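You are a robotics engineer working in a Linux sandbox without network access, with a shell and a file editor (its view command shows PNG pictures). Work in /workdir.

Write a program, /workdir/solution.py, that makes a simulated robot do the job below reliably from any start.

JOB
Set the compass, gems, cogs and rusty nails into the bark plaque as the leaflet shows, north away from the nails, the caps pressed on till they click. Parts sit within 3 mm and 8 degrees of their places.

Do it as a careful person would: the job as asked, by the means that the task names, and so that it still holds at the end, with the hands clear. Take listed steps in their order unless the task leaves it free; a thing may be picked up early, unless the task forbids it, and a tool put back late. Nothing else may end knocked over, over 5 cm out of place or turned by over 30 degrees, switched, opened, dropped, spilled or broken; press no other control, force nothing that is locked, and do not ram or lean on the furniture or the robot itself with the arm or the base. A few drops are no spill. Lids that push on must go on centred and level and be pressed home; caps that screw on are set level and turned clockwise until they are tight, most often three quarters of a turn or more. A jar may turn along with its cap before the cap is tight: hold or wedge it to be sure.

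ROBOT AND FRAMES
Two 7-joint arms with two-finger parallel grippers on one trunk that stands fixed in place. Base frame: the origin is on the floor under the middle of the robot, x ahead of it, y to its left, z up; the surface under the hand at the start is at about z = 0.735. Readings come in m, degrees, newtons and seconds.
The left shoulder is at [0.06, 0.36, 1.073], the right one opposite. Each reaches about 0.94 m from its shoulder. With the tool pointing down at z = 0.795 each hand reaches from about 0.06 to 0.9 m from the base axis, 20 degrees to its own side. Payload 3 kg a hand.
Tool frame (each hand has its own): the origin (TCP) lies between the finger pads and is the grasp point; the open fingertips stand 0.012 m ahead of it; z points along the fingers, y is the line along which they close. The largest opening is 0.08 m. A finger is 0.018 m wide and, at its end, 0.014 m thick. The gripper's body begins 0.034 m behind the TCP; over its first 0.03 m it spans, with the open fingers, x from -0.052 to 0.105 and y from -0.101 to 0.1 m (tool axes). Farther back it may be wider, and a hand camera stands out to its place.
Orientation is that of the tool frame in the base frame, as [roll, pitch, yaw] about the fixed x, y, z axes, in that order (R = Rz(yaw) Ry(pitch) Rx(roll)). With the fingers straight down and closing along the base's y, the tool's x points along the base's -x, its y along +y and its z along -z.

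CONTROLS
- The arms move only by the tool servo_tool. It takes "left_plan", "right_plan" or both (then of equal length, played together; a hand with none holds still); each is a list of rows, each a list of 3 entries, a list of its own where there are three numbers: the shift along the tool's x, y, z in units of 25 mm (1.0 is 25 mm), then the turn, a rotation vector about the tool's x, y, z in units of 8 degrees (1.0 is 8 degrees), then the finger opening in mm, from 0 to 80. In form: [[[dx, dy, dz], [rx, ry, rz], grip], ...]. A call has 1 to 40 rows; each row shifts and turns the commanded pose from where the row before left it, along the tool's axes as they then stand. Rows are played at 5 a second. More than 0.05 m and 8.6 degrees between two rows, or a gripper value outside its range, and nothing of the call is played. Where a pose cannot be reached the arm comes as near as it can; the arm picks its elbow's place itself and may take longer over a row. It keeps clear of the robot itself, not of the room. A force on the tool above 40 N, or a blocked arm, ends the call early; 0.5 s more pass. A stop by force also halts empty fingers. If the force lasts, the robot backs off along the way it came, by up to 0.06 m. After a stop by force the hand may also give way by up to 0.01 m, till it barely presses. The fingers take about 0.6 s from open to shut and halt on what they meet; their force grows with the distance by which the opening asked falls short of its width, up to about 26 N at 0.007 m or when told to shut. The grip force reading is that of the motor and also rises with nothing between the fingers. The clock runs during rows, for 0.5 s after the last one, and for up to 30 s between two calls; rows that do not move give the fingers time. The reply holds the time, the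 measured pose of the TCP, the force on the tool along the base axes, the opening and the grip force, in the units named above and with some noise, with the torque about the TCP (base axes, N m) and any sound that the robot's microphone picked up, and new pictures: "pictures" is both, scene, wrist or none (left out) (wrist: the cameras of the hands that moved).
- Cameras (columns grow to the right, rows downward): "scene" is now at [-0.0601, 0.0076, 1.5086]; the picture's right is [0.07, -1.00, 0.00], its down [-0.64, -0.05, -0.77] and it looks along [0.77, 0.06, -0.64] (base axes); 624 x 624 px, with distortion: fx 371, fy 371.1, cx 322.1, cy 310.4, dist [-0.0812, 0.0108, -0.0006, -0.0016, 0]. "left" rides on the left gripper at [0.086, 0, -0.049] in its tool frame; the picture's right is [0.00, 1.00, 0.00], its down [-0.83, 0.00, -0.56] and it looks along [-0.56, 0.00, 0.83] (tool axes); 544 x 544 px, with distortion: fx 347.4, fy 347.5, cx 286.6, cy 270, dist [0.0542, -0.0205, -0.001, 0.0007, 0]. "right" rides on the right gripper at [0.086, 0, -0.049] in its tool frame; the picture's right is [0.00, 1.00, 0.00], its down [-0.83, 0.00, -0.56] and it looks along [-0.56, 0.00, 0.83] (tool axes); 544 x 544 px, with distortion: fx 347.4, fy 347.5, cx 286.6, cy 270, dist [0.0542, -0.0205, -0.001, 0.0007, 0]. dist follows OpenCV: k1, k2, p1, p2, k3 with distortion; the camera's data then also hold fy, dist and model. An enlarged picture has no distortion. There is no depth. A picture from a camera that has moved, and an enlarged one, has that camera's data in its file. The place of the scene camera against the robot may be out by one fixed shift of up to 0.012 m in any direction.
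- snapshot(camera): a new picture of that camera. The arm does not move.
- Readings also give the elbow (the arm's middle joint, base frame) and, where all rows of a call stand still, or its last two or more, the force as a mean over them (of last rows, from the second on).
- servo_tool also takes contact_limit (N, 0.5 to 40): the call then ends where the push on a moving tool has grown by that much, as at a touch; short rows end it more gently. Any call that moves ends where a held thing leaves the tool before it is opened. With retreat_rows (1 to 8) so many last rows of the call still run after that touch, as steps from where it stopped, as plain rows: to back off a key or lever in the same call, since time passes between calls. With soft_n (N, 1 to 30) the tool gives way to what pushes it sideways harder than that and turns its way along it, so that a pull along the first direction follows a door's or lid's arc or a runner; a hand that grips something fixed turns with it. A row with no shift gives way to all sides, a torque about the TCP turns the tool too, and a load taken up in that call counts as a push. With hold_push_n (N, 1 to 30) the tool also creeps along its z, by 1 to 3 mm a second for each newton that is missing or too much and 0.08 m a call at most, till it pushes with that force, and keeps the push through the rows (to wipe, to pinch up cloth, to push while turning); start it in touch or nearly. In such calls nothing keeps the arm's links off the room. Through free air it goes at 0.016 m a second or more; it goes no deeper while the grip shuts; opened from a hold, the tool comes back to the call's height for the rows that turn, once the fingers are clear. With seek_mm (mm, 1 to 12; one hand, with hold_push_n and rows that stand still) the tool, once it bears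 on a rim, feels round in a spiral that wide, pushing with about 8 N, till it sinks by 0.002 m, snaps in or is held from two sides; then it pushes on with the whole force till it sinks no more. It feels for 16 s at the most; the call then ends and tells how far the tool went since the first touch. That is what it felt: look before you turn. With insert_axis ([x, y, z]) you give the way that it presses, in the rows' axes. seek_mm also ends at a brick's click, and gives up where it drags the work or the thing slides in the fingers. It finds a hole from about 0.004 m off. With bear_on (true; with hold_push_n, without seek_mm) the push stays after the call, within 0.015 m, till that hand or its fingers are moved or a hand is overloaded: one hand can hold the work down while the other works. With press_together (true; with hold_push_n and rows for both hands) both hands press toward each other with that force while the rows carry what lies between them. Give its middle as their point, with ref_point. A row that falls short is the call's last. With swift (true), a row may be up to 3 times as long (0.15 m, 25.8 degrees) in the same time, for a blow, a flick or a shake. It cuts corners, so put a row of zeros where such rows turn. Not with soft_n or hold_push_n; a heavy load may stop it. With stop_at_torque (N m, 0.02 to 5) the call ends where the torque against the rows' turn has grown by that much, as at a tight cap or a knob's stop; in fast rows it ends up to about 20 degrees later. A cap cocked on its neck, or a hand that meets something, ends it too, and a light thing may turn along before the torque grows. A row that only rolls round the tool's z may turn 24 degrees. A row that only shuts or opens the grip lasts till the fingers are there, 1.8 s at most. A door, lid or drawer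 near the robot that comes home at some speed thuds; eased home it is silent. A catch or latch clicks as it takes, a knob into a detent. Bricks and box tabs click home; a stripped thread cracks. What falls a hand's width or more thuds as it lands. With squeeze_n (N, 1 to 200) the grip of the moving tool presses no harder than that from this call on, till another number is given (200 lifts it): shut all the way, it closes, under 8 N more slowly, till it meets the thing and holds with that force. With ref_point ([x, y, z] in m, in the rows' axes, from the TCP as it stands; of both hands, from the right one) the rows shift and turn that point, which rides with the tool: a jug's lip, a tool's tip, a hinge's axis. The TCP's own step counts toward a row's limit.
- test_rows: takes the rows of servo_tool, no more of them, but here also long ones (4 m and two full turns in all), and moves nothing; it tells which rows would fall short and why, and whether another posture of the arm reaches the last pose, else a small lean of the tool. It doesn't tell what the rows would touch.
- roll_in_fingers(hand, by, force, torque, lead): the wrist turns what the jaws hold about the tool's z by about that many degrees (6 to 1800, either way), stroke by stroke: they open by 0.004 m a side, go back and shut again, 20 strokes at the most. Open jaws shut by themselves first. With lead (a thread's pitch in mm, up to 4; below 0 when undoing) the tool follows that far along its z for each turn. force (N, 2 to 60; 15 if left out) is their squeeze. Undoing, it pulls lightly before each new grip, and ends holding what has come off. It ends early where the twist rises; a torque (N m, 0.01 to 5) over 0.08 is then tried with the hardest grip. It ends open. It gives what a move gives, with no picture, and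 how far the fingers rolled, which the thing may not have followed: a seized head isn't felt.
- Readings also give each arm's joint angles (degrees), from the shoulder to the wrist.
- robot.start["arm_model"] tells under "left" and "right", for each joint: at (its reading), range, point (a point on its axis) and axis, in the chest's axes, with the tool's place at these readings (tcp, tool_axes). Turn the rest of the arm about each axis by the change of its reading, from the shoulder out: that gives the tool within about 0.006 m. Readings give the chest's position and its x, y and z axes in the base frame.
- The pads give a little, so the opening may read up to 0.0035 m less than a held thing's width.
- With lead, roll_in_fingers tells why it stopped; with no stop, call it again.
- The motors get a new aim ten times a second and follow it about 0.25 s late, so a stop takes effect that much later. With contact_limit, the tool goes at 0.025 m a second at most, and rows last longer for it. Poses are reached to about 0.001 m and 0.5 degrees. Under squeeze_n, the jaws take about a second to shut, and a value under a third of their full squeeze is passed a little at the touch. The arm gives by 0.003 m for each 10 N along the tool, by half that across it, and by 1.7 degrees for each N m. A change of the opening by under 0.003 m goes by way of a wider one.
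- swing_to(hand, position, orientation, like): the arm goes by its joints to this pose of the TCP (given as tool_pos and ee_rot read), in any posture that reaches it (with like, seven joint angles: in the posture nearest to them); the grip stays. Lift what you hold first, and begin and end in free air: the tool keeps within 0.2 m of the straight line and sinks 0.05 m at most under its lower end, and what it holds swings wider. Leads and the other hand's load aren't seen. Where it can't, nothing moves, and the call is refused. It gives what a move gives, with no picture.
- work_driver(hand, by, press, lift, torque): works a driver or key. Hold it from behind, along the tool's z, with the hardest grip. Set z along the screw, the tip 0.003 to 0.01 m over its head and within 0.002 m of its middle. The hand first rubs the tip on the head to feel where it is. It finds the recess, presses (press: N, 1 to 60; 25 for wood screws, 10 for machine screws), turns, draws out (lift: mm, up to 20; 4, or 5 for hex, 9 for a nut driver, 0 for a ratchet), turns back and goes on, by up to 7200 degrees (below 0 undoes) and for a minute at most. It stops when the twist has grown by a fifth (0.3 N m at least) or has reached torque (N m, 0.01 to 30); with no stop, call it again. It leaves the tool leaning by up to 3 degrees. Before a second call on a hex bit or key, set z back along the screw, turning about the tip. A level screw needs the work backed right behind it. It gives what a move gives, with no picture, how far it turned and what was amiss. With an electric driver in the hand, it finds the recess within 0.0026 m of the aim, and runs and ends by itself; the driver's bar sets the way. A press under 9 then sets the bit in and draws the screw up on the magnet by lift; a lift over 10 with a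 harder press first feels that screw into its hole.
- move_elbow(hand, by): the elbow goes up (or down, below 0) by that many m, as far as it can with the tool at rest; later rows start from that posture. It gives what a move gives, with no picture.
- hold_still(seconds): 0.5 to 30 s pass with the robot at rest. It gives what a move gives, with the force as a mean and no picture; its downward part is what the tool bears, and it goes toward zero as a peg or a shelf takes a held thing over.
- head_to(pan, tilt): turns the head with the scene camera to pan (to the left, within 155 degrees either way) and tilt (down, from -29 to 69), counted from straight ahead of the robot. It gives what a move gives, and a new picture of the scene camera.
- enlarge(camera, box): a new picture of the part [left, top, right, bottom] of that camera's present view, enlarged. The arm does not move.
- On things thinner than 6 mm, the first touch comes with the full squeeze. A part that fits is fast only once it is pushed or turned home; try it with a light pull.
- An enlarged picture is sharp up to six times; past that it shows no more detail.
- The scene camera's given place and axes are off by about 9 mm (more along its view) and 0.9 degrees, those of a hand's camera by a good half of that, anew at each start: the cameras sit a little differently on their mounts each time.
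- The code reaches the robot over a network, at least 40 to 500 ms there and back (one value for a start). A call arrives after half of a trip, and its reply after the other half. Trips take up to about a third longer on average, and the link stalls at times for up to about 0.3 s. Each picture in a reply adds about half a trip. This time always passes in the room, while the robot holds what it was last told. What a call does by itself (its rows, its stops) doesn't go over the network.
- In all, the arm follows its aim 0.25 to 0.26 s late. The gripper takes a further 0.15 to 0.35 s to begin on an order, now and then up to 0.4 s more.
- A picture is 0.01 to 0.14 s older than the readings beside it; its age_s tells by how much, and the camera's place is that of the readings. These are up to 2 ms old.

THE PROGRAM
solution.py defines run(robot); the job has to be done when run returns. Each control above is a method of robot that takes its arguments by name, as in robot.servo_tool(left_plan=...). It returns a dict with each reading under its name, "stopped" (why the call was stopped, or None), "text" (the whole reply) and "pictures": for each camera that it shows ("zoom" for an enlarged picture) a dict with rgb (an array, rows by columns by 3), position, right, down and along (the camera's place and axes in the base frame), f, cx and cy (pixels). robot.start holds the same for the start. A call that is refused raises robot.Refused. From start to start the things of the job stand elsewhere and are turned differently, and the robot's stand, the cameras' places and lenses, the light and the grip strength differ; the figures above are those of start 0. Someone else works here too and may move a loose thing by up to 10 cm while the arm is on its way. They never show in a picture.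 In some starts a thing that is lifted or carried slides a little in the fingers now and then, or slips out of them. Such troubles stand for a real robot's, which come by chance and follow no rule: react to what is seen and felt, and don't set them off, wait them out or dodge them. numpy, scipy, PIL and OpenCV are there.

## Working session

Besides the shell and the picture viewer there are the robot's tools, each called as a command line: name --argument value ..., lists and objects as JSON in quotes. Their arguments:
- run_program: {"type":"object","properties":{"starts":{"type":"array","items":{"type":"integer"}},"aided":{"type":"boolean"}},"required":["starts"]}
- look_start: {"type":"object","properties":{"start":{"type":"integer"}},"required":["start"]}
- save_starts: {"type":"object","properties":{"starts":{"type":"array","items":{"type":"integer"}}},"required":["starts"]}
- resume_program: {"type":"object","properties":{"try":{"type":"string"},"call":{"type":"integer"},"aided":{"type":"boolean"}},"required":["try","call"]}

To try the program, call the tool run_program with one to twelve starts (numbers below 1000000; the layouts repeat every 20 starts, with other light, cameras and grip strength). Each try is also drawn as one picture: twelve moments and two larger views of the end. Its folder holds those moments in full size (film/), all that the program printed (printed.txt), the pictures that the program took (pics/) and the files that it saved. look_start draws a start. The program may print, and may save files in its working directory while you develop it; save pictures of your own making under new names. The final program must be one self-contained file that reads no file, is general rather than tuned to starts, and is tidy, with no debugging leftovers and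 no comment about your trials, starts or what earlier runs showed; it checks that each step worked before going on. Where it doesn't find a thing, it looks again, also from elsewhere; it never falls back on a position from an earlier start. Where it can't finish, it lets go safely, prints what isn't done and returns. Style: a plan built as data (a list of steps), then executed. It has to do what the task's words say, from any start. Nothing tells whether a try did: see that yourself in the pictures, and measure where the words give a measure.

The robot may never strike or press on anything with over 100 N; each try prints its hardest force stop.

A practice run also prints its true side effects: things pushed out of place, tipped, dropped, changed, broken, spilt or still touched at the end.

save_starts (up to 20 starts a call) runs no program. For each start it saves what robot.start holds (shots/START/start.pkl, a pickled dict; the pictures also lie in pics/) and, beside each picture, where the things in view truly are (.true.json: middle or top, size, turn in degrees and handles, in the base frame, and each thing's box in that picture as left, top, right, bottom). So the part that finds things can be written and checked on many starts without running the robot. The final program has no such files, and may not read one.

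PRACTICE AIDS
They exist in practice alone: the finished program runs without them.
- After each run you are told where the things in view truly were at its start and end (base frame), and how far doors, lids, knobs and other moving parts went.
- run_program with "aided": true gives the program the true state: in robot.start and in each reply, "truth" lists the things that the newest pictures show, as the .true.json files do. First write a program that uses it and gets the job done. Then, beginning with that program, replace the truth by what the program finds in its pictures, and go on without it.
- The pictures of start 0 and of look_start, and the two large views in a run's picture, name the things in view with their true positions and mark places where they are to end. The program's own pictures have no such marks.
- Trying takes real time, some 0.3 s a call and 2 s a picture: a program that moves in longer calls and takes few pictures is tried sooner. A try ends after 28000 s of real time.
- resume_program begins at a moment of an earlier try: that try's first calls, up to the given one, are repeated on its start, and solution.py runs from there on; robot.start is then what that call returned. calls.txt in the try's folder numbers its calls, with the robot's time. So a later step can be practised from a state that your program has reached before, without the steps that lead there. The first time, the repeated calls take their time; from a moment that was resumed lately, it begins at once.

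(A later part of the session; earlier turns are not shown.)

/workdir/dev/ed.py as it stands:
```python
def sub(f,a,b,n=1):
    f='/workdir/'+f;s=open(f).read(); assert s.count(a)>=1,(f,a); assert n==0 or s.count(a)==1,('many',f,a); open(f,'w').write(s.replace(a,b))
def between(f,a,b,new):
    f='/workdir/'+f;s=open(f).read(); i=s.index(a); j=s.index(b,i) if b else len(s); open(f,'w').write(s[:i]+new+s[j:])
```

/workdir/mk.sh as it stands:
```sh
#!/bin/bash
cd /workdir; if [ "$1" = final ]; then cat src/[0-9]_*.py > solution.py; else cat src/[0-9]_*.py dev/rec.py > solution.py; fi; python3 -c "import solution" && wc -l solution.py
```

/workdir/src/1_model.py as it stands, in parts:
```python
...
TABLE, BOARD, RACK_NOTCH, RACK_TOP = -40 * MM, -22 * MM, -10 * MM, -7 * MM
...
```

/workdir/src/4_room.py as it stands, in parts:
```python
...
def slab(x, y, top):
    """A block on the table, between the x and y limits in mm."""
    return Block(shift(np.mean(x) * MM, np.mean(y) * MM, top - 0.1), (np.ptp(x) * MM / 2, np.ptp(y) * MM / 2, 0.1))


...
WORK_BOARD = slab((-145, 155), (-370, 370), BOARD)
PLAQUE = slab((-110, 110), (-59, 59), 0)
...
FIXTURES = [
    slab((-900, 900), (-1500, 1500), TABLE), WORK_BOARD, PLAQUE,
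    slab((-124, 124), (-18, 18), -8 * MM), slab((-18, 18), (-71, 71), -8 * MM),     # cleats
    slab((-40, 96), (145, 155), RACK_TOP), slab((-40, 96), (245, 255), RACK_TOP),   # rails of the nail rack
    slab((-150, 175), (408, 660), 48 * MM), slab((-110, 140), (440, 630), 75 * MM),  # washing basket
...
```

```bash
cd /workdir && cat src/6_grips.py
```

```text
# -------------------------------------------------------------------------------- choosing grips

RELEASE = 6 * MM            # by how much the fingers open to let go
TOO_COSTLY = 20
FREE_SPOTS = sorted([(x, y) for x in (-0.11, -0.07, -0.03, 0.01, 0.05) for y in np.arange(-0.32, 0.33, 0.04)]
                    + [(-0.22, y) for y in np.arange(-0.2, 0.21, 0.05)], key=lambda spot: abs(spot[1]))


@dataclass(eq=False)
class Grip:
    arm: Arm
    tool: np.ndarray        # where the tool takes the part
    hold: np.ndarray        # the part's pose in the tool's frame
    style: tuple            # equal for grips that differ only by a turn about the part's axis
    opening: float = 0
    release: np.ndarray = None  # where the tool lets go

    def resembles(self, other):
        near = distance(self.tool, other.tool) < 0.013 and twist_angle(self.tool, other.tool) < 12
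        return near and self.arm is other.arm


def cheapest_first(options, expand, limit=TOO_COSTLY):
    """Yields (cost, result) in rising order, given (cost, option) in rising order.

    expand(option) gives pairs of added cost and result; it is only called when that may matter.
    """
    waiting, serial = [], itertools.count()
    for cost, option in itertools.chain(options, [(limit, None)]):
        while waiting and waiting[0][0] <= min(cost, limit):
            yield heapq.heappop(waiting)[::2]
        if cost >= limit:
            return
        for added, result in expand(option):
            heapq.heappush(waiting, (cost + added, next(serial), result))


def crowding(gap):
    return TOO_COSTLY if gap < 0.7 * MM else 3 * max(1 - gap / (6 * MM), 0) ** 2


def width_across(kind, hold):
    """How far the fingers must open to clear the part on both sides."""
    return 2 * abs(apply(hold, kind.shells[0])[:, 1]).max()


@cache
def grip_shapes(kind):
    """(cost, style, tool pose in the part's frame) of the grips that close across the part's axis."""
    shoulder = kind.bodies[0][2][1] * MM
    line, shapes = grid(0, 0, np.arange(0.25 * MM, shoulder, 0.5 * MM) - kind.height / 2), []
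    places = [(aside, 0) for aside in (0, -3, 3, -6, 6)]
    if kind is NAIL:
        places = [(0, along) for along in (0, -15, 15, -30, 30, -45, 45, -55, 55, -61, 61, 66)]
    for lean, back, (aside, along) in itertools.product(np.arange(-150, 151, 7.5), (0, 1.2, 2.5, 4, 6), places):
        tool = tool_pose((0, 0, along * MM), 0, lean) @ shift(aside * MM, 0, (kind.bite - back) * MM - FINGERTIP)
        x, _, z = apply(inverse(tool), line).T
        touching = ((abs(x) < 8 * MM) & (z < FINGERTIP - (MM if abs(lean) > 40 else 0))).sum() / 2
        if touching >= 4:
            cost = back / 3 + abs(aside) / 4 + abs(along) / 25 + max(6.5 - touching, 0) / 2
            shapes.append((cost, (lean, back, aside + along), tool))
    return shapes


def grips(part, arms, rough=False):
    """Yields (cost, grip), cheapest first. arms maps each arm to what it costs to call on it.

    A rough grip takes a tumbled gem or cap from above in whatever way it lies.
    """
    kind = part.kind
    if rough:
        base = shift(*part.middle)
    elif part.tilt < 8 and kind is not NAIL:
        base = frame(part.middle, UP, part.pose[:3, 0])
    else:
        base = frame(part.middle, part.pose[:3, 2], UP)
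    options, square = [], 90 if kind is NAIL else 0
    for spin in range(0, 360, 18):
        spun = base @ turn("z", spin)
        if abs(spun[2, 1]) < 0.35:
            options += [(cost + abs(spun[2, 1]) * 8 + abs(abs(style[0]) - square) / 25, (spun, style, tool))
                        for cost, style, tool in grip_shapes(kind) if spun[2, :3] @ tool[:3, 2] < -0.64]

    def with_arms(option):
        spun, style, tool = option
        tool = spun @ tool
        for arm, cost in arms.items():
            swing = abs(arm.coordinates(tool)[3] - yaws[arm])
            yield cost + arm.strain(tool) + swing / 500, Grip(arm, tool, inverse(tool) @ part.pose, style)

    yaws = {arm: arm.coordinates(arm.aim)[3] for arm in arms}
    return cheapest_first(by_cost(options), with_arms)


def fitting(kind, room, grip):
    """Yields the added cost and the grip with the best opening at which the hand gets to the part."""
    way = [grip.tool, grip.tool @ shift(0, 0, -0.012), grip.tool @ shift(0, 0, -0.03), shift(0, 0, 0.012) @ grip.tool]
    options = []
    for spare, cost in ((8 * MM, 0), (4 * MM, 1)):
        opening, gap = width_across(kind, grip.hold) + spare, 1
        for tool in way:
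            if gap > 0:
                gap = min(gap, room.hand_gap(tool, opening))
        options.append((cost + crowding(gap), replace(grip, opening=opening)))
        if options[-1][0] < 1:
            break
    yield min(options, key=lambda option: option[0])


def release_cost(kind, grip, tool, room):
    cost = grip.arm.strain(tool)
    if cost < TOO_COSTLY:
        cost += crowding(room.hand_gap(tool, width_across(kind, grip.hold) + RELEASE))
    return cost


def seatings(kind, seat, grip, room):
    """(cost, tool pose), cheapest first, of the ways to let the part go in or just over its seat."""
    if kind is NAIL:
        level = frame(seat[:3, 3], seat[:3, 2], UP) @ inverse(frame((0, 0, 0), UP, -grip.hold[2, :3]))
        goals = [(drop / 4 - 1, shift(0, 0, drop * MM) @ level) for drop in (4, 5, 6.5, 8, 10)]
    else:
        goals = [(0, seat @ turn("z", spin)) for spin in np.arange(0, 360, kind.period or 18)]
        if kind is not CAP:
            fingertips = apply(seat @ inverse(grip.hold), hand_points(round(2 * kind.radius / MM))[0])[:, 2].min()
            drop = np.clip(1.5 * MM - fingertips, 0, 2.5 * MM)
            goals = [(drop / MM, raised(goal, drop)) for _, goal in goals]
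    tools = [(cost, goal @ inverse(grip.hold)) for cost, goal in goals]
    lean = angle(-UP, tools[0][1][:3, 2])
    options = [(cost + (max(lean - 15, 0) / 10) ** 2 + release_cost(kind, grip, tool, room), tool)
               for cost, tool in tools if lean < 34]
    return by_cost(option for option in options if option[0] < TOO_COSTLY)


def free_spots(part, room):
    """(cost, place) of the best few places with room all round to put the part down."""
    kind, spots = part.kind, []
    reach = grid(0, np.linspace(-1, 1, 11), 0) * kind.size if kind is NAIL else ring(kind.radius, count=12)
    for x, y in FREE_SPOTS:
        level, *others = {supports(CAP, x + dx, y + dy)[0] for dx, dy, _ in reach * 1.2}
        if level < 0 and not others and room.gaps(reach + (x, y, level + 7.5 * MM)).min() > 0.024:
            far = np.hypot(x + 0.15, y) * 6 + np.linalg.norm((x, y) - part.middle[:2]) * 2
            spots.append((far + (level == TABLE) * 0.6, np.array([x, y, level])))
    return by_cost(spots)[:3]


def set_downs(kind, grip, spots, room, on_side=False):
    """(cost, tool pose), cheapest first, of a few ways to put the part down level or on its side."""
    options = []
    for lean in np.arange(-30, 46, 7.5):
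        tilt = Part(kind, tool_pose((0, 0, 0), 0, lean) @ grip.hold).tilt
        off = abs(tilt - 90) * 1.2 if on_side else tilt
        if off > (8 if kind is NAIL else 35 if kind.domed else 50):
            continue
        for yaw in range(0, 360, 30):
            tool = tool_pose((0, 0, 0), yaw, lean)
            pose = tool @ grip.hold
            if kind is not NAIL or abs(pose[0, 2]) < 0.1:
                left_to_turn = twist_angle(pose, turn("z", -90)) if kind.period == 360 else 0
                cost = (off / 20) ** 2 + (lean / 35) ** 2 + left_to_turn / 60
                options += [(cost + far, shift(*(place + UP * kind.depth(pose) - pose[:3, 3])) @ tool)
                            for far, place in spots]

    def with_room(tool):
        cost = release_cost(kind, grip, tool, room)
        if on_side and cost < TOO_COSTLY:       # the next grip will come slantwise over its top
            pose = tool @ grip.hold
            slantwise = tool_pose(pose[:3, 3], heading(pose[:3, 2]), 48) @ shift(0, 0, -FINGERTIP)
            cost += release_cost(kind, grip, raised(slantwise, 2 * MM), room)
        yield cost, tool

    return list(itertools.islice(cheapest_first(by_cost(options), with_room), 4))


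def shoves(part, arms, room):
    """Yields (arm, start, end) for shut fingers to push a cornered part to where it can be gripped."""
    kind = part.kind
    shell = apply(part.pose, np.vstack(kind.shells)) - part.middle
    ways = np.outer((1, -1), unit(part.pose[:3, 2] * (1, 1, 0))) if kind is NAIL else ring(1, count=16)
    for length, way in itertools.product((0.01, 0.025, 0.05, 0.08), ways):
        track = part.middle + np.outer(np.linspace(0.3, 1, 8), way * length)
        if kind is not NAIL and room.gaps(track).min() < 0.6 * kind.radius:
            continue
        options = []
        for yaw, lean, depth in itertools.product(range(0, 360, 90), (0, -15, 15, 22.5, 30), (2 * MM, -1.5 * MM)):
            tool = tool_pose((0, 0, 0), heading(way) + yaw, lean)
            tips = apply(tool, grid((-9, 9), (-14, 14), (6, 12)) * MM)
            tool[:3, 3] = (part.middle + way * ((shell @ way).min() - (tips @ way).max())
                           - UP * (depth + tips[:, 2].min()) - np.cross(UP, way) * (tips.mean(0) @ np.cross(UP, way)))
            path = [shift(*way * run) @ tool for run in np.linspace(-3 * MM, length, 8)]
            cost = abs(lean) / 20 + (depth < 0) + crowding(min(room.hand_gap(pose, 0) for pose in path))
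            options += [(cost + toll + arm.strain(path[0]), arm, path[0], path[-1]) for arm, toll in arms.items()]
        options = by_cost(option for option in options if option[0] < TOO_COSTLY)
        moved = Part(kind, shift(*way * length) @ part.pose)
        if options and any(cheapest_first(grips(moved, arms, kind.domed), partial(fitting, kind, room), 7)):
            yield from (option[1:] for option in options[:3])
```

```bash
cd /workdir && cat src/5_arm.py
```

```text
# ---------------------------------------------------------------------------- cameras and arms

HAND_CAMERA = shift(0.086, 0, -0.0498) @ turn("xyz", (-34.25, 0, 90))
FINGERTIP = 12 * MM
ARM_LENGTH, WRIST_OFFSET, HAND_LENGTH = 0.719, 0.088, 0.207
CALIBRATION_POSES = ((-0.07, -0.09, 0.15, 0, 0), (-0.02, 0.06, 0.13, -20, 10),     # x, y, z, yaw, lean
                     (0, -0.08, 0.12, 90, -10), (-0.02, 0, 0.14, 170, 10))


def tool_pose(position, yaw=0.0, lean=0.0, roll=0.0):
    """Fingers down. At yaw 0 the camera looks north; a positive lean raises it."""
    return make_pose(turn("ZYX", (yaw, lean, roll))[:3, :3] * (-1, 1, -1), position)


def tool_angles(tool):
    return Rotation.from_matrix(tool[:3, :3] * (-1, 1, -1)).as_euler("ZYX", degrees=True)


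def stated_pose(picture):
    return frame(picture["position"], picture["along"], picture["right"])


class Camera:
    """A camera on a carrier: the head or a tool."""

    def __init__(self, robot, name, mount):
        self.robot, self.name, self.mount = robot, name, mount
        self.lens = robot.start["pictures"].get(name) or robot.snapshot(camera=name)["pictures"][name]
        self.carrier = stated_pose(self.lens)       # in the base frame
        self.plaque = np.eye(4)                     # in the base frame
        self.gain = np.ones(3)

    @property
    def pose(self):
        return inverse(self.plaque) @ self.carrier @ self.mount

    def picture(self, points):
        """An enlarged picture that holds these points."""
        lens, size = self.lens, len(self.lens["rgb"])
        local = apply(inverse(self.pose), points)
        flat = np.clip(local[:, :2] / np.maximum(local[:, 2:], 0.02), -1.2, 1.2)
        pixels = flat * (1 + lens["dist"][0] * (flat ** 2).sum(1, keepdims=True)) * lens["f"]
        pixels = np.clip(pixels + (lens["cx"], lens["cy"]), 0, size)
        side = int(np.clip(np.ptp(pixels, axis=0).max(), size / 6, size))
        left, top = (int(v) for v in np.clip((pixels.min(0) + pixels.max(0) - side) / 2, 0, size - side))
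        return self.robot.enlarge(camera=self.name, box=[left, top, left + side, top + side])["pictures"]["zoom"]

    def view(self, middle, radius):
        around = middle + ring(radius, count=8) @ frame(middle, middle - self.pose[:3, 3], self.pose[:3, 0])[:3, :3].T
        return View(self.picture(around), self.pose, self.gain)

    def plaque_shot(self):
        return self.picture(grid((-0.11, 0.115), (-0.08, 0.08), 0)), self.carrier

    def calibrate(self, shots, plaque_leeway, mount_leeway):
        """Tells whether the shots agree on where the plaque is, and if so learns from them."""
        plaque, mount, gain, agreement = calibrate(shots, self.plaque, self.mount, plaque_leeway, mount_leeway)
        if agreement > 0.72:
            self.plaque, self.mount, self.gain = plaque, mount, gain
        return agreement > 0.72


class Arm:
    def __init__(self, robot, side):
        self.robot, self.side = robot, side
        self.inward = 1 if side == "right" else -1
        self.camera = Camera(robot, side, HAND_CAMERA)
        self.shoulder = np.add(robot.start["arm_model"][side]["point"][0], robot.start["chest position"])
        self.heard, self.rest_joints = "", None
        self.read(robot.start)
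        self.commanded = self.camera.carrier        # in the base frame
        self.opening = min(self.width, 0.08)

    def read(self, reply):
        self.camera.carrier = shift(*reply[f"{self.side}_tool_pos"]) @ turn("xyz", reply[f"{self.side}_ee_rot"])
        self.width = reply[f"{self.side}_gripper_width"]
        self.joints = np.array(reply[f"{self.side}_joint angles"])
        self.heard += str(reply.get("heard", ""))

    @property
    def clicked(self):
        return "snap" in self.heard or "click" in self.heard

    @property
    def at(self):
        return inverse(self.camera.plaque) @ self.camera.carrier

    @property
    def aim(self):
        return inverse(self.camera.plaque) @ self.commanded

    def wrist(self, tool):
        """From the shoulder to the wrist."""
        return apply(tool, (0, 0, -HAND_LENGTH)) - apply(inverse(self.camera.plaque), self.shoulder)

    def easy_yaw(self, tool):
        """The yaw at which the last joint stands in the middle of its range."""
        return heading(self.wrist(tool)) + 45 * self.inward

    def coordinates(self, tool):
        """Position, yaw, lean and roll, with the yaw counted the way that the wrist can turn."""
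        yaw, lean, roll = tool_angles(tool)
        easy = self.easy_yaw(tool)
        return np.array([*tool[:3, 3], easy + wrap(yaw - easy), lean, roll])

    def slack(self, tool):
        """By how much the arm is short of being stretched out."""
        wrist = self.wrist(tool)
        along = wrist @ tool[:3, 2]
        return ARM_LENGTH - np.hypot(along, np.sqrt(wrist @ wrist - along ** 2) - WRIST_OFFSET)

    def strain(self, tool):
        """A cost that grows toward the limits of the arm's reach and of its wrist."""
        twist = abs(self.coordinates(tool)[3] - self.easy_yaw(tool))
        slack = self.slack(tool)
        beyond = slack < 0 or twist > 162
        return twist / 400 + max(twist - 135, 0) / 6 + (max(0.03 - slack, 0) * 55) ** 2 + 100 * beyond

    def drawn_in(self, tool):
        """The pose moved toward the shoulder until it is within easy reach."""
        while self.slack(tool) < 0.025:
            tool = shift(*unit(self.wrist(tool)[:2]) * -0.01) @ tool
        return tool

    def between(self, start, goal, stride, swing=8.0):
        a, b = self.coordinates(start), self.coordinates(goal)
        count = int(max(distance(start, goal) / stride, abs(b - a)[3:].sum() / swing)) + 1
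        return [tool_pose(c[:3], *c[3:]) for c in np.linspace(a, b, count + 1)[1:]]

    def rows(self, poses):
        steps = [inverse(a) @ b for a, b in zip([self.aim] + poses, poses)]
        return [[(step[:3, 3] / 0.025).tolist(),
                 (Rotation.from_matrix(step[:3, :3]).as_rotvec(degrees=True) / 8).tolist(),
                 float(np.clip(self.opening / MM, 0, 80))] for step in steps]

    def path(self, goals, stride, swing=8.0):
        return [pose for a, b in zip([self.aim, *goals], goals) for pose in self.between(a, b, stride, swing)]

    def play(self, poses, **options):
        reply = self.robot.servo_tool(**{f"{self.side}_plan": self.rows(poses)}, **options)
        self.read(reply)
        pressing = np.linalg.norm(reply[f"{self.side}_ft_force"]) > 3.5 and not reply["stopped"]
        self.commanded = self.camera.plaque @ poses[-1] if pressing else self.camera.carrier
        return reply["stopped"]

    def move(self, *goals, stride=0.045, rest=2):
        """Moves through free air and comes to rest, making up for a miss by a second, short move."""
        goal = goals[-1]
        for waypoints, allowed in ((goals, 3 * MM), ([goal], 8 * MM)):
            poses = self.path(waypoints, stride) + [goal] * rest
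            for first in range(0, len(poses), 40):
                if stopped := self.play(poses[first:first + 40]):
                    raise Setback(f"the {self.side} arm {stopped}")
            if distance(self.at, goal) < allowed and twist_angle(self.at, goal) < 3:
                return
        raise Setback(f"the {self.side} arm fell short of its goal")

    def grip(self, opening):
        self.opening = opening
        self.play([self.aim] * 3)

    def creep(self, goal, limit=4.0, stride=2 * MM):
        """Moves slowly toward goal and tells whether a push of limit newtons stopped it."""
        return bool(self.play(self.path([goal], stride, 4)[:39] + [goal], contact_limit=limit))

    def ease_in(self, goal, stride):
        """Creeps to goal, once more if it grazes something just short of it, and tells how far off it stopped."""
        for _ in range(2):
            if not self.creep(goal, 5, stride):
                return 0
            if distance(self.at, goal) > 6 * MM:
                break
        return distance(self.at, goal)

    def seek(self):
        """Feels round, pressing lightly, until what it holds sinks in."""
        self.play([self.aim] * 6, hold_push_n=5, seek_mm=3.5, insert_axis=(-self.aim[2, :3]).tolist())
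        self.commanded = self.camera.carrier

    def route(self, start, goal, room, opening):
        """Waypoints up from start, across above everything in the way, and down to goal."""
        if distance(start, goal) < 0.03 and twist_angle(start, goal) < 15:
            return [goal]
        margin = min(0.015, room.hand_gap(start, opening), room.hand_gap(goal, opening)) - MM
        slack = min(0.008, self.slack(start), self.slack(goal)) - MM
        for height, back in ((0.05, 0), (0.08, 0), (0.08, 0.03), (0.13, 0), (0.13, 0.05), (0.18, 0.08), (0.24, 0.1)):
            over = [shift(-back, 0, max(height - pose[2, 3], 0)) @ pose for pose in (start, goal)]
            if all(self.slack(pose) > slack and room.hand_gap(pose, opening) > margin
                   for pose in self.between(*over, 0.02)):
                break
        return [pose for pose, end in zip(over, (start, goal)) if distance(pose, end) > MM] + [goal]

    def reaches(self, *goals):
        for stride, swing in ((0.1, 25), (0.2, 50), (0.4, 90)):
            if len(poses := self.path(goals, stride, swing)) <= 40:
                break
        try:
            return "fall short" not in self.robot.test_rows(**{f"{self.side}_plan": self.rows(poses)})["text"]
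        except self.robot.Refused:
            return False

    def travel(self, goal, room, **options):
        self.move(*self.route(self.aim, goal, room, max(self.width, self.opening)), **options)

    @property
    def rest_pose(self):
        return inverse(self.camera.plaque) @ tool_pose((0.42, -0.5 * self.inward, 1.03), 20 * self.inward)

    def park(self, room):
        """Goes out of the way, and back to its first posture there if the elbow has wandered."""
        if distance(self.aim, self.rest_pose) > 0.02:
            self.travel(self.rest_pose, room, rest=0)
        if abs(self.joints - self.rest_joints).max() > 25:
            rest = self.camera.plaque @ self.rest_pose
            angles = Rotation.from_matrix(rest[:3, :3]).as_euler("xyz", degrees=True)
            with suppress(self.robot.Refused):
                self.read(self.robot.swing_to(hand=self.side, position=rest[:3, 3].tolist(),
                                              orientation=angles.tolist(), like=self.rest_joints.tolist()))
                self.commanded = self.camera.carrier

    def calibrate(self, plaque, room):
        """Looks at the plaque from four sides to learn where it is and how the camera sits on the hand."""
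        self.camera.plaque = plaque
        for higher, swivel in ((0, 0), (0.02, -15), (0.01, 12)):
            shots = []
            for x, y, z, yaw, lean in CALIBRATION_POSES:
                tool = tool_pose((x, y * self.inward, z + higher), (yaw + swivel) * self.inward, lean)
                self.travel(self.drawn_in(tool), room, rest=3)
                shots.append(self.camera.plaque_shot())
            if self.camera.calibrate(shots, (0.02, 0.02, 2e-4, 1e-5, 1e-5, 0.05), np.repeat([0.006, 0.012], 3)):
                return self.camera.plaque
        raise Setback(f"the {self.side} camera cannot make out the plaque")

    def face(self, target, radius, room, earlier=(), reach=0.16):
        """Goes where the camera sees the target well, from another side than before. Tells whether it could."""
        probes = target + np.vstack([ring(0.7 * radius, count=6), [(0, 0, 0)]]) + (0, 0, 3 * MM)
        yaw_now, options = self.coordinates(self.aim)[3], []
        for yaw, (slant, lean), far in itertools.product(range(0, 360, 20), ((36, 0), (20, 0), (50, -12), (20, 20)),
                                                         (0, 0.05)):
            tool = tool_pose((0, 0, 0), yaw, lean)
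            eye = target + apply(turn("ZY", (yaw, -slant)), UP * (reach + far))
            tool[:3, 3] = eye - apply(tool, self.camera.mount[:3, 3])
            cost = abs(slant - 36) / 50 + abs(lean) / 50 + 10 * far + self.strain(tool)
            cost += abs(self.coordinates(tool)[3] - yaw_now) / 200
            cost += sum(max(45 - angle(eye - target, view.eye - target), 0) / 12 for view in earlier)
            if tool[2, 3] > 0.04 and self.slack(tool) > 0:
                options.append((cost + 5 * room.hidden_share(probes, eye), tool))
        clear = (tool for _, tool in by_cost(options) if room.hand_gap(tool, 0.08) > 0.012)
        for tool in itertools.chain(itertools.islice(clear, 6), itertools.islice(clear, 0, 50, 5)):
            route = self.route(self.aim, tool, room, max(self.width, self.opening))
            if self.reaches(*route):
                self.move(*route)
                return True
        return False
```

```bash
cd /workdir/dev && python3 - <<'E'
from ed import *
sub('src/4_room.py', "    slab((-900, 900), (-1500, 1500), TABLE), WORK_BOARD, PLAQUE,\n", "    slab((-900, 900), (-1500, 1500), TABLE), WORK_BOARD,\n    slab((-112, 112), (-63, 63), 0),                                                # plaque with its bark\n")
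E
cd /workdir && ./mk.sh final && awk 'length>120' src/*.py; python3 -m pyflakes solution.py 2>&1 | head; sed -n 1,140p src/1_model.py
```

```text
1848 solution.py
    return np.dot(shares * np.clip(hues, 0.7 if kind.teeth else 0, 1), weights) / (sum(weights) + 1e-9) * max(weights) ** 0.4
python3.13: No module named pyflakes
"""Inlays the bark plaque as its leaflet shows.

The job is the list PLAN. Each step finds a part, measures it with a hand camera, brings it to
its seat and looks whether it sits there. Poses are 4 x 4 matrices in metres. Unless said
otherwise they are given in the plaque's frame: the origin lies in the middle of the plaque's
face, x points north (away from the nails) and z up.
"""
import heapq
import itertools
from contextlib import suppress
from dataclasses import dataclass, replace
from functools import cache, cached_property, partial

import cv2
import numpy as np
from scipy import ndimage
from scipy.spatial.transform import Rotation

MM = 0.001
UP = np.array([0.0, 0.0, 1.0])


class Setback(Exception):
    """A step did not go as planned."""


class DeadEnd(Setback):
    """Trying again at once would not help."""


# ------------------------------------------------------------------------------------ geometry

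def make_pose(axes=np.eye(3), origin=(0, 0, 0)):
    pose = np.eye(4)
    pose[:3, :3], pose[:3, 3] = axes, origin
    return pose


def shift(x=0.0, y=0.0, z=0.0):
    return make_pose(origin=(x, y, z))


def raised(pose, height):
    return shift(0, 0, height) @ pose


def turn(axes, degrees):
    return make_pose(Rotation.from_euler(axes, degrees, degrees=True).as_matrix())


def inverse(pose):
    return make_pose(pose[:3, :3].T, -pose[:3, 3] @ pose[:3, :3])


def apply(pose, points):
    return np.asarray(points) @ pose[:3, :3].T + pose[:3, 3]


def nudged(pose, twist):
    """The pose shifted by twist[:3] and turned about its origin by the vector twist[3:]."""
    return make_pose(Rotation.from_rotvec(twist[3:]).as_matrix() @ pose[:3, :3], pose[:3, 3] + twist[:3])


def unit(vectors):
    return vectors / (np.linalg.norm(vectors, axis=-1, keepdims=True) + 1e-12)


def frame(origin, z, x):
    """The pose with this z axis whose x axis is nearest to x."""
    y = unit(np.cross(z, x))
    return make_pose(np.column_stack([np.cross(y, unit(z)), y, unit(z)]), origin)


def angle(a, b):
    return np.degrees(np.arccos(np.clip(unit(a) @ unit(b), -1, 1)))


def heading(vector):
    return np.degrees(np.arctan2(vector[1], vector[0]))


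def distance(a, b):
    return np.linalg.norm(a[:3, 3] - b[:3, 3])


def twist_angle(a, b):
    return np.degrees(np.arccos(np.clip(((a[:3, :3] * b[:3, :3]).sum() - 1) / 2, -1, 1)))


def wrap(degrees, period=360):
    return (degrees + period / 2) % period - period / 2


def by_cost(options):
    """The options, tuples that begin with a cost, cheapest first."""
    return sorted(options, key=lambda option: option[0])


def grid(xs, ys, zs):
    return np.stack(np.meshgrid(xs, ys, zs, indexing="ij"), -1).reshape(-1, 3)


def ring(radius, x=0.0, y=0.0, z=0.0, count=48):
    around = np.linspace(0, 2 * np.pi, count, endpoint=False)
    return np.column_stack([x + radius * np.cos(around), y + radius * np.sin(around), np.full(count, z)])


def edges_of(corners):
    """The sides of a closed polygon as rows of (middle, direction)."""
    following = np.roll(corners, -1, axis=0)
    return np.hstack([(corners + following) / 2, unit(following - corners)])


def silhouette(points, eye, count):
    """Evenly spread (point, direction) rows along the outline of a convex body."""
    local = apply(inverse(frame(eye, -eye, np.roll(eye, 1) * (1, -2, 3))), points)
    flat = np.float32(local[:, :2] / local[:, 2:])
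    order = cv2.convexHull(flat, returnPoints=False)[:, 0]
    order = np.append(order, order[0])
    run = np.append(0, np.cumsum(np.linalg.norm(np.diff(flat[order], axis=0), axis=1)))
    stops = np.linspace(0, run[-1], count, endpoint=False)
    side = np.searchsorted(run, stops, side="right") - 1
    steps = points[order[side + 1]] - points[order[side]]
    share = (stops - run[side]) / (run[side + 1] - run[side])
    return np.hstack([points[order[side]] + steps * share[:, None], unit(steps)])


# --------------------------------------------------------------------------------------- parts

@dataclass(eq=False)
class Kind:
    """A sort of part, in mm. Its z axis runs from foot to top, with the origin half way up."""
    name: str
    colour: str
    bodies: tuple           # convex bodies of revolution, each a profile of (radius, height)
    bite: float             # how far the fingertips reach past its middle
    period: float = 0       # degrees after which it looks the same; 0 if it is round
    rims: tuple = ()        # radii of the circles on its top face
    teeth: int = 0
    root: float = 0         # radius between the teeth
```

```bash
cd /workdir && grep -n "max(weights) \*\* 0.4" -B22 src/*.py
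```

```text
src/3_find.py-64-        step = solve(table[:, :6] @ doubt, table[:, 6], table[:, 7], np.ones(6), drift, reach / 4)
src/3_find.py-65-        drift += step
src/3_find.py-66-        pose = nudged(pose, doubt @ step)
src/3_find.py-67-    return pose
src/3_find.py-68-
src/3_find.py-69-
src/3_find.py-70-def agreement(kind, pose, views):
src/3_find.py-71-    """The share of the part's edges that show where this pose has them, less for a wrong colour."""
src/3_find.py-72-    shares, hues, weights = [], [], []
src/3_find.py-73-    colour = "glare on black" if kind is COMPASS and len(views) == 1 else kind.colour
src/3_find.py-74-    for view in views:
src/3_find.py-75-        (edges, visible), fine = visible_edges(kind, pose, view), fineness(view, pose)
src/3_find.py-76-        _, offsets, sharp = view.find_edges(edges, 2 * fine)
src/3_find.py-77-        along = (view.sample(view.grain, edges[None, :, :3])[0] * view.edge_grain(edges)).sum(1)
src/3_find.py-78-        found = (sharp > 0) * np.exp(-(offsets / fine) ** 2) * np.clip(2 * along, 0, 1)
src/3_find.py-79-        middle = edges[:, :3].mean(0)
src/3_find.py-80-        inside = middle + (edges[:, :3] - middle) * np.array([0.3, 0.55, 0.8])[:, None, None]
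src/3_find.py-81-        hues.append(view.sample(view.likeness(colour), inside).mean() / 0.3)
src/3_find.py-82-        shares.append(found.mean())
src/3_find.py-83-        weights.append(visible)
src/3_find.py-84-    if kind is COMPASS:     # its glass may glare in all views but one
src/3_find.py-85-        hues = [max(hues)]
src/3_find.py:86:    return np.dot(shares * np.clip(hues, 0.7 if kind.teeth else 0, 1), weights) / (sum(weights) + 1e-9) * max(weights) ** 0.4
```

```bash
cd /workdir/dev && python3 - <<'E'
from ed import *
sub('src/3_find.py', "    return np.dot(shares * np.clip(hues, 0.7 if kind.teeth else 0, 1), weights) / (sum(weights) + 1e-9) * max(weights) ** 0.4\n", "    scores = shares * np.clip(hues, 0.7 if kind.teeth else 0, 1)\n    return np.dot(scores, weights) / (sum(weights) + 1e-9) * max(weights) ** 0.4\n")
E
cd /workdir && ./mk.sh final && awk 'length>120' src/*.py
```

```text
1849 solution.py
```

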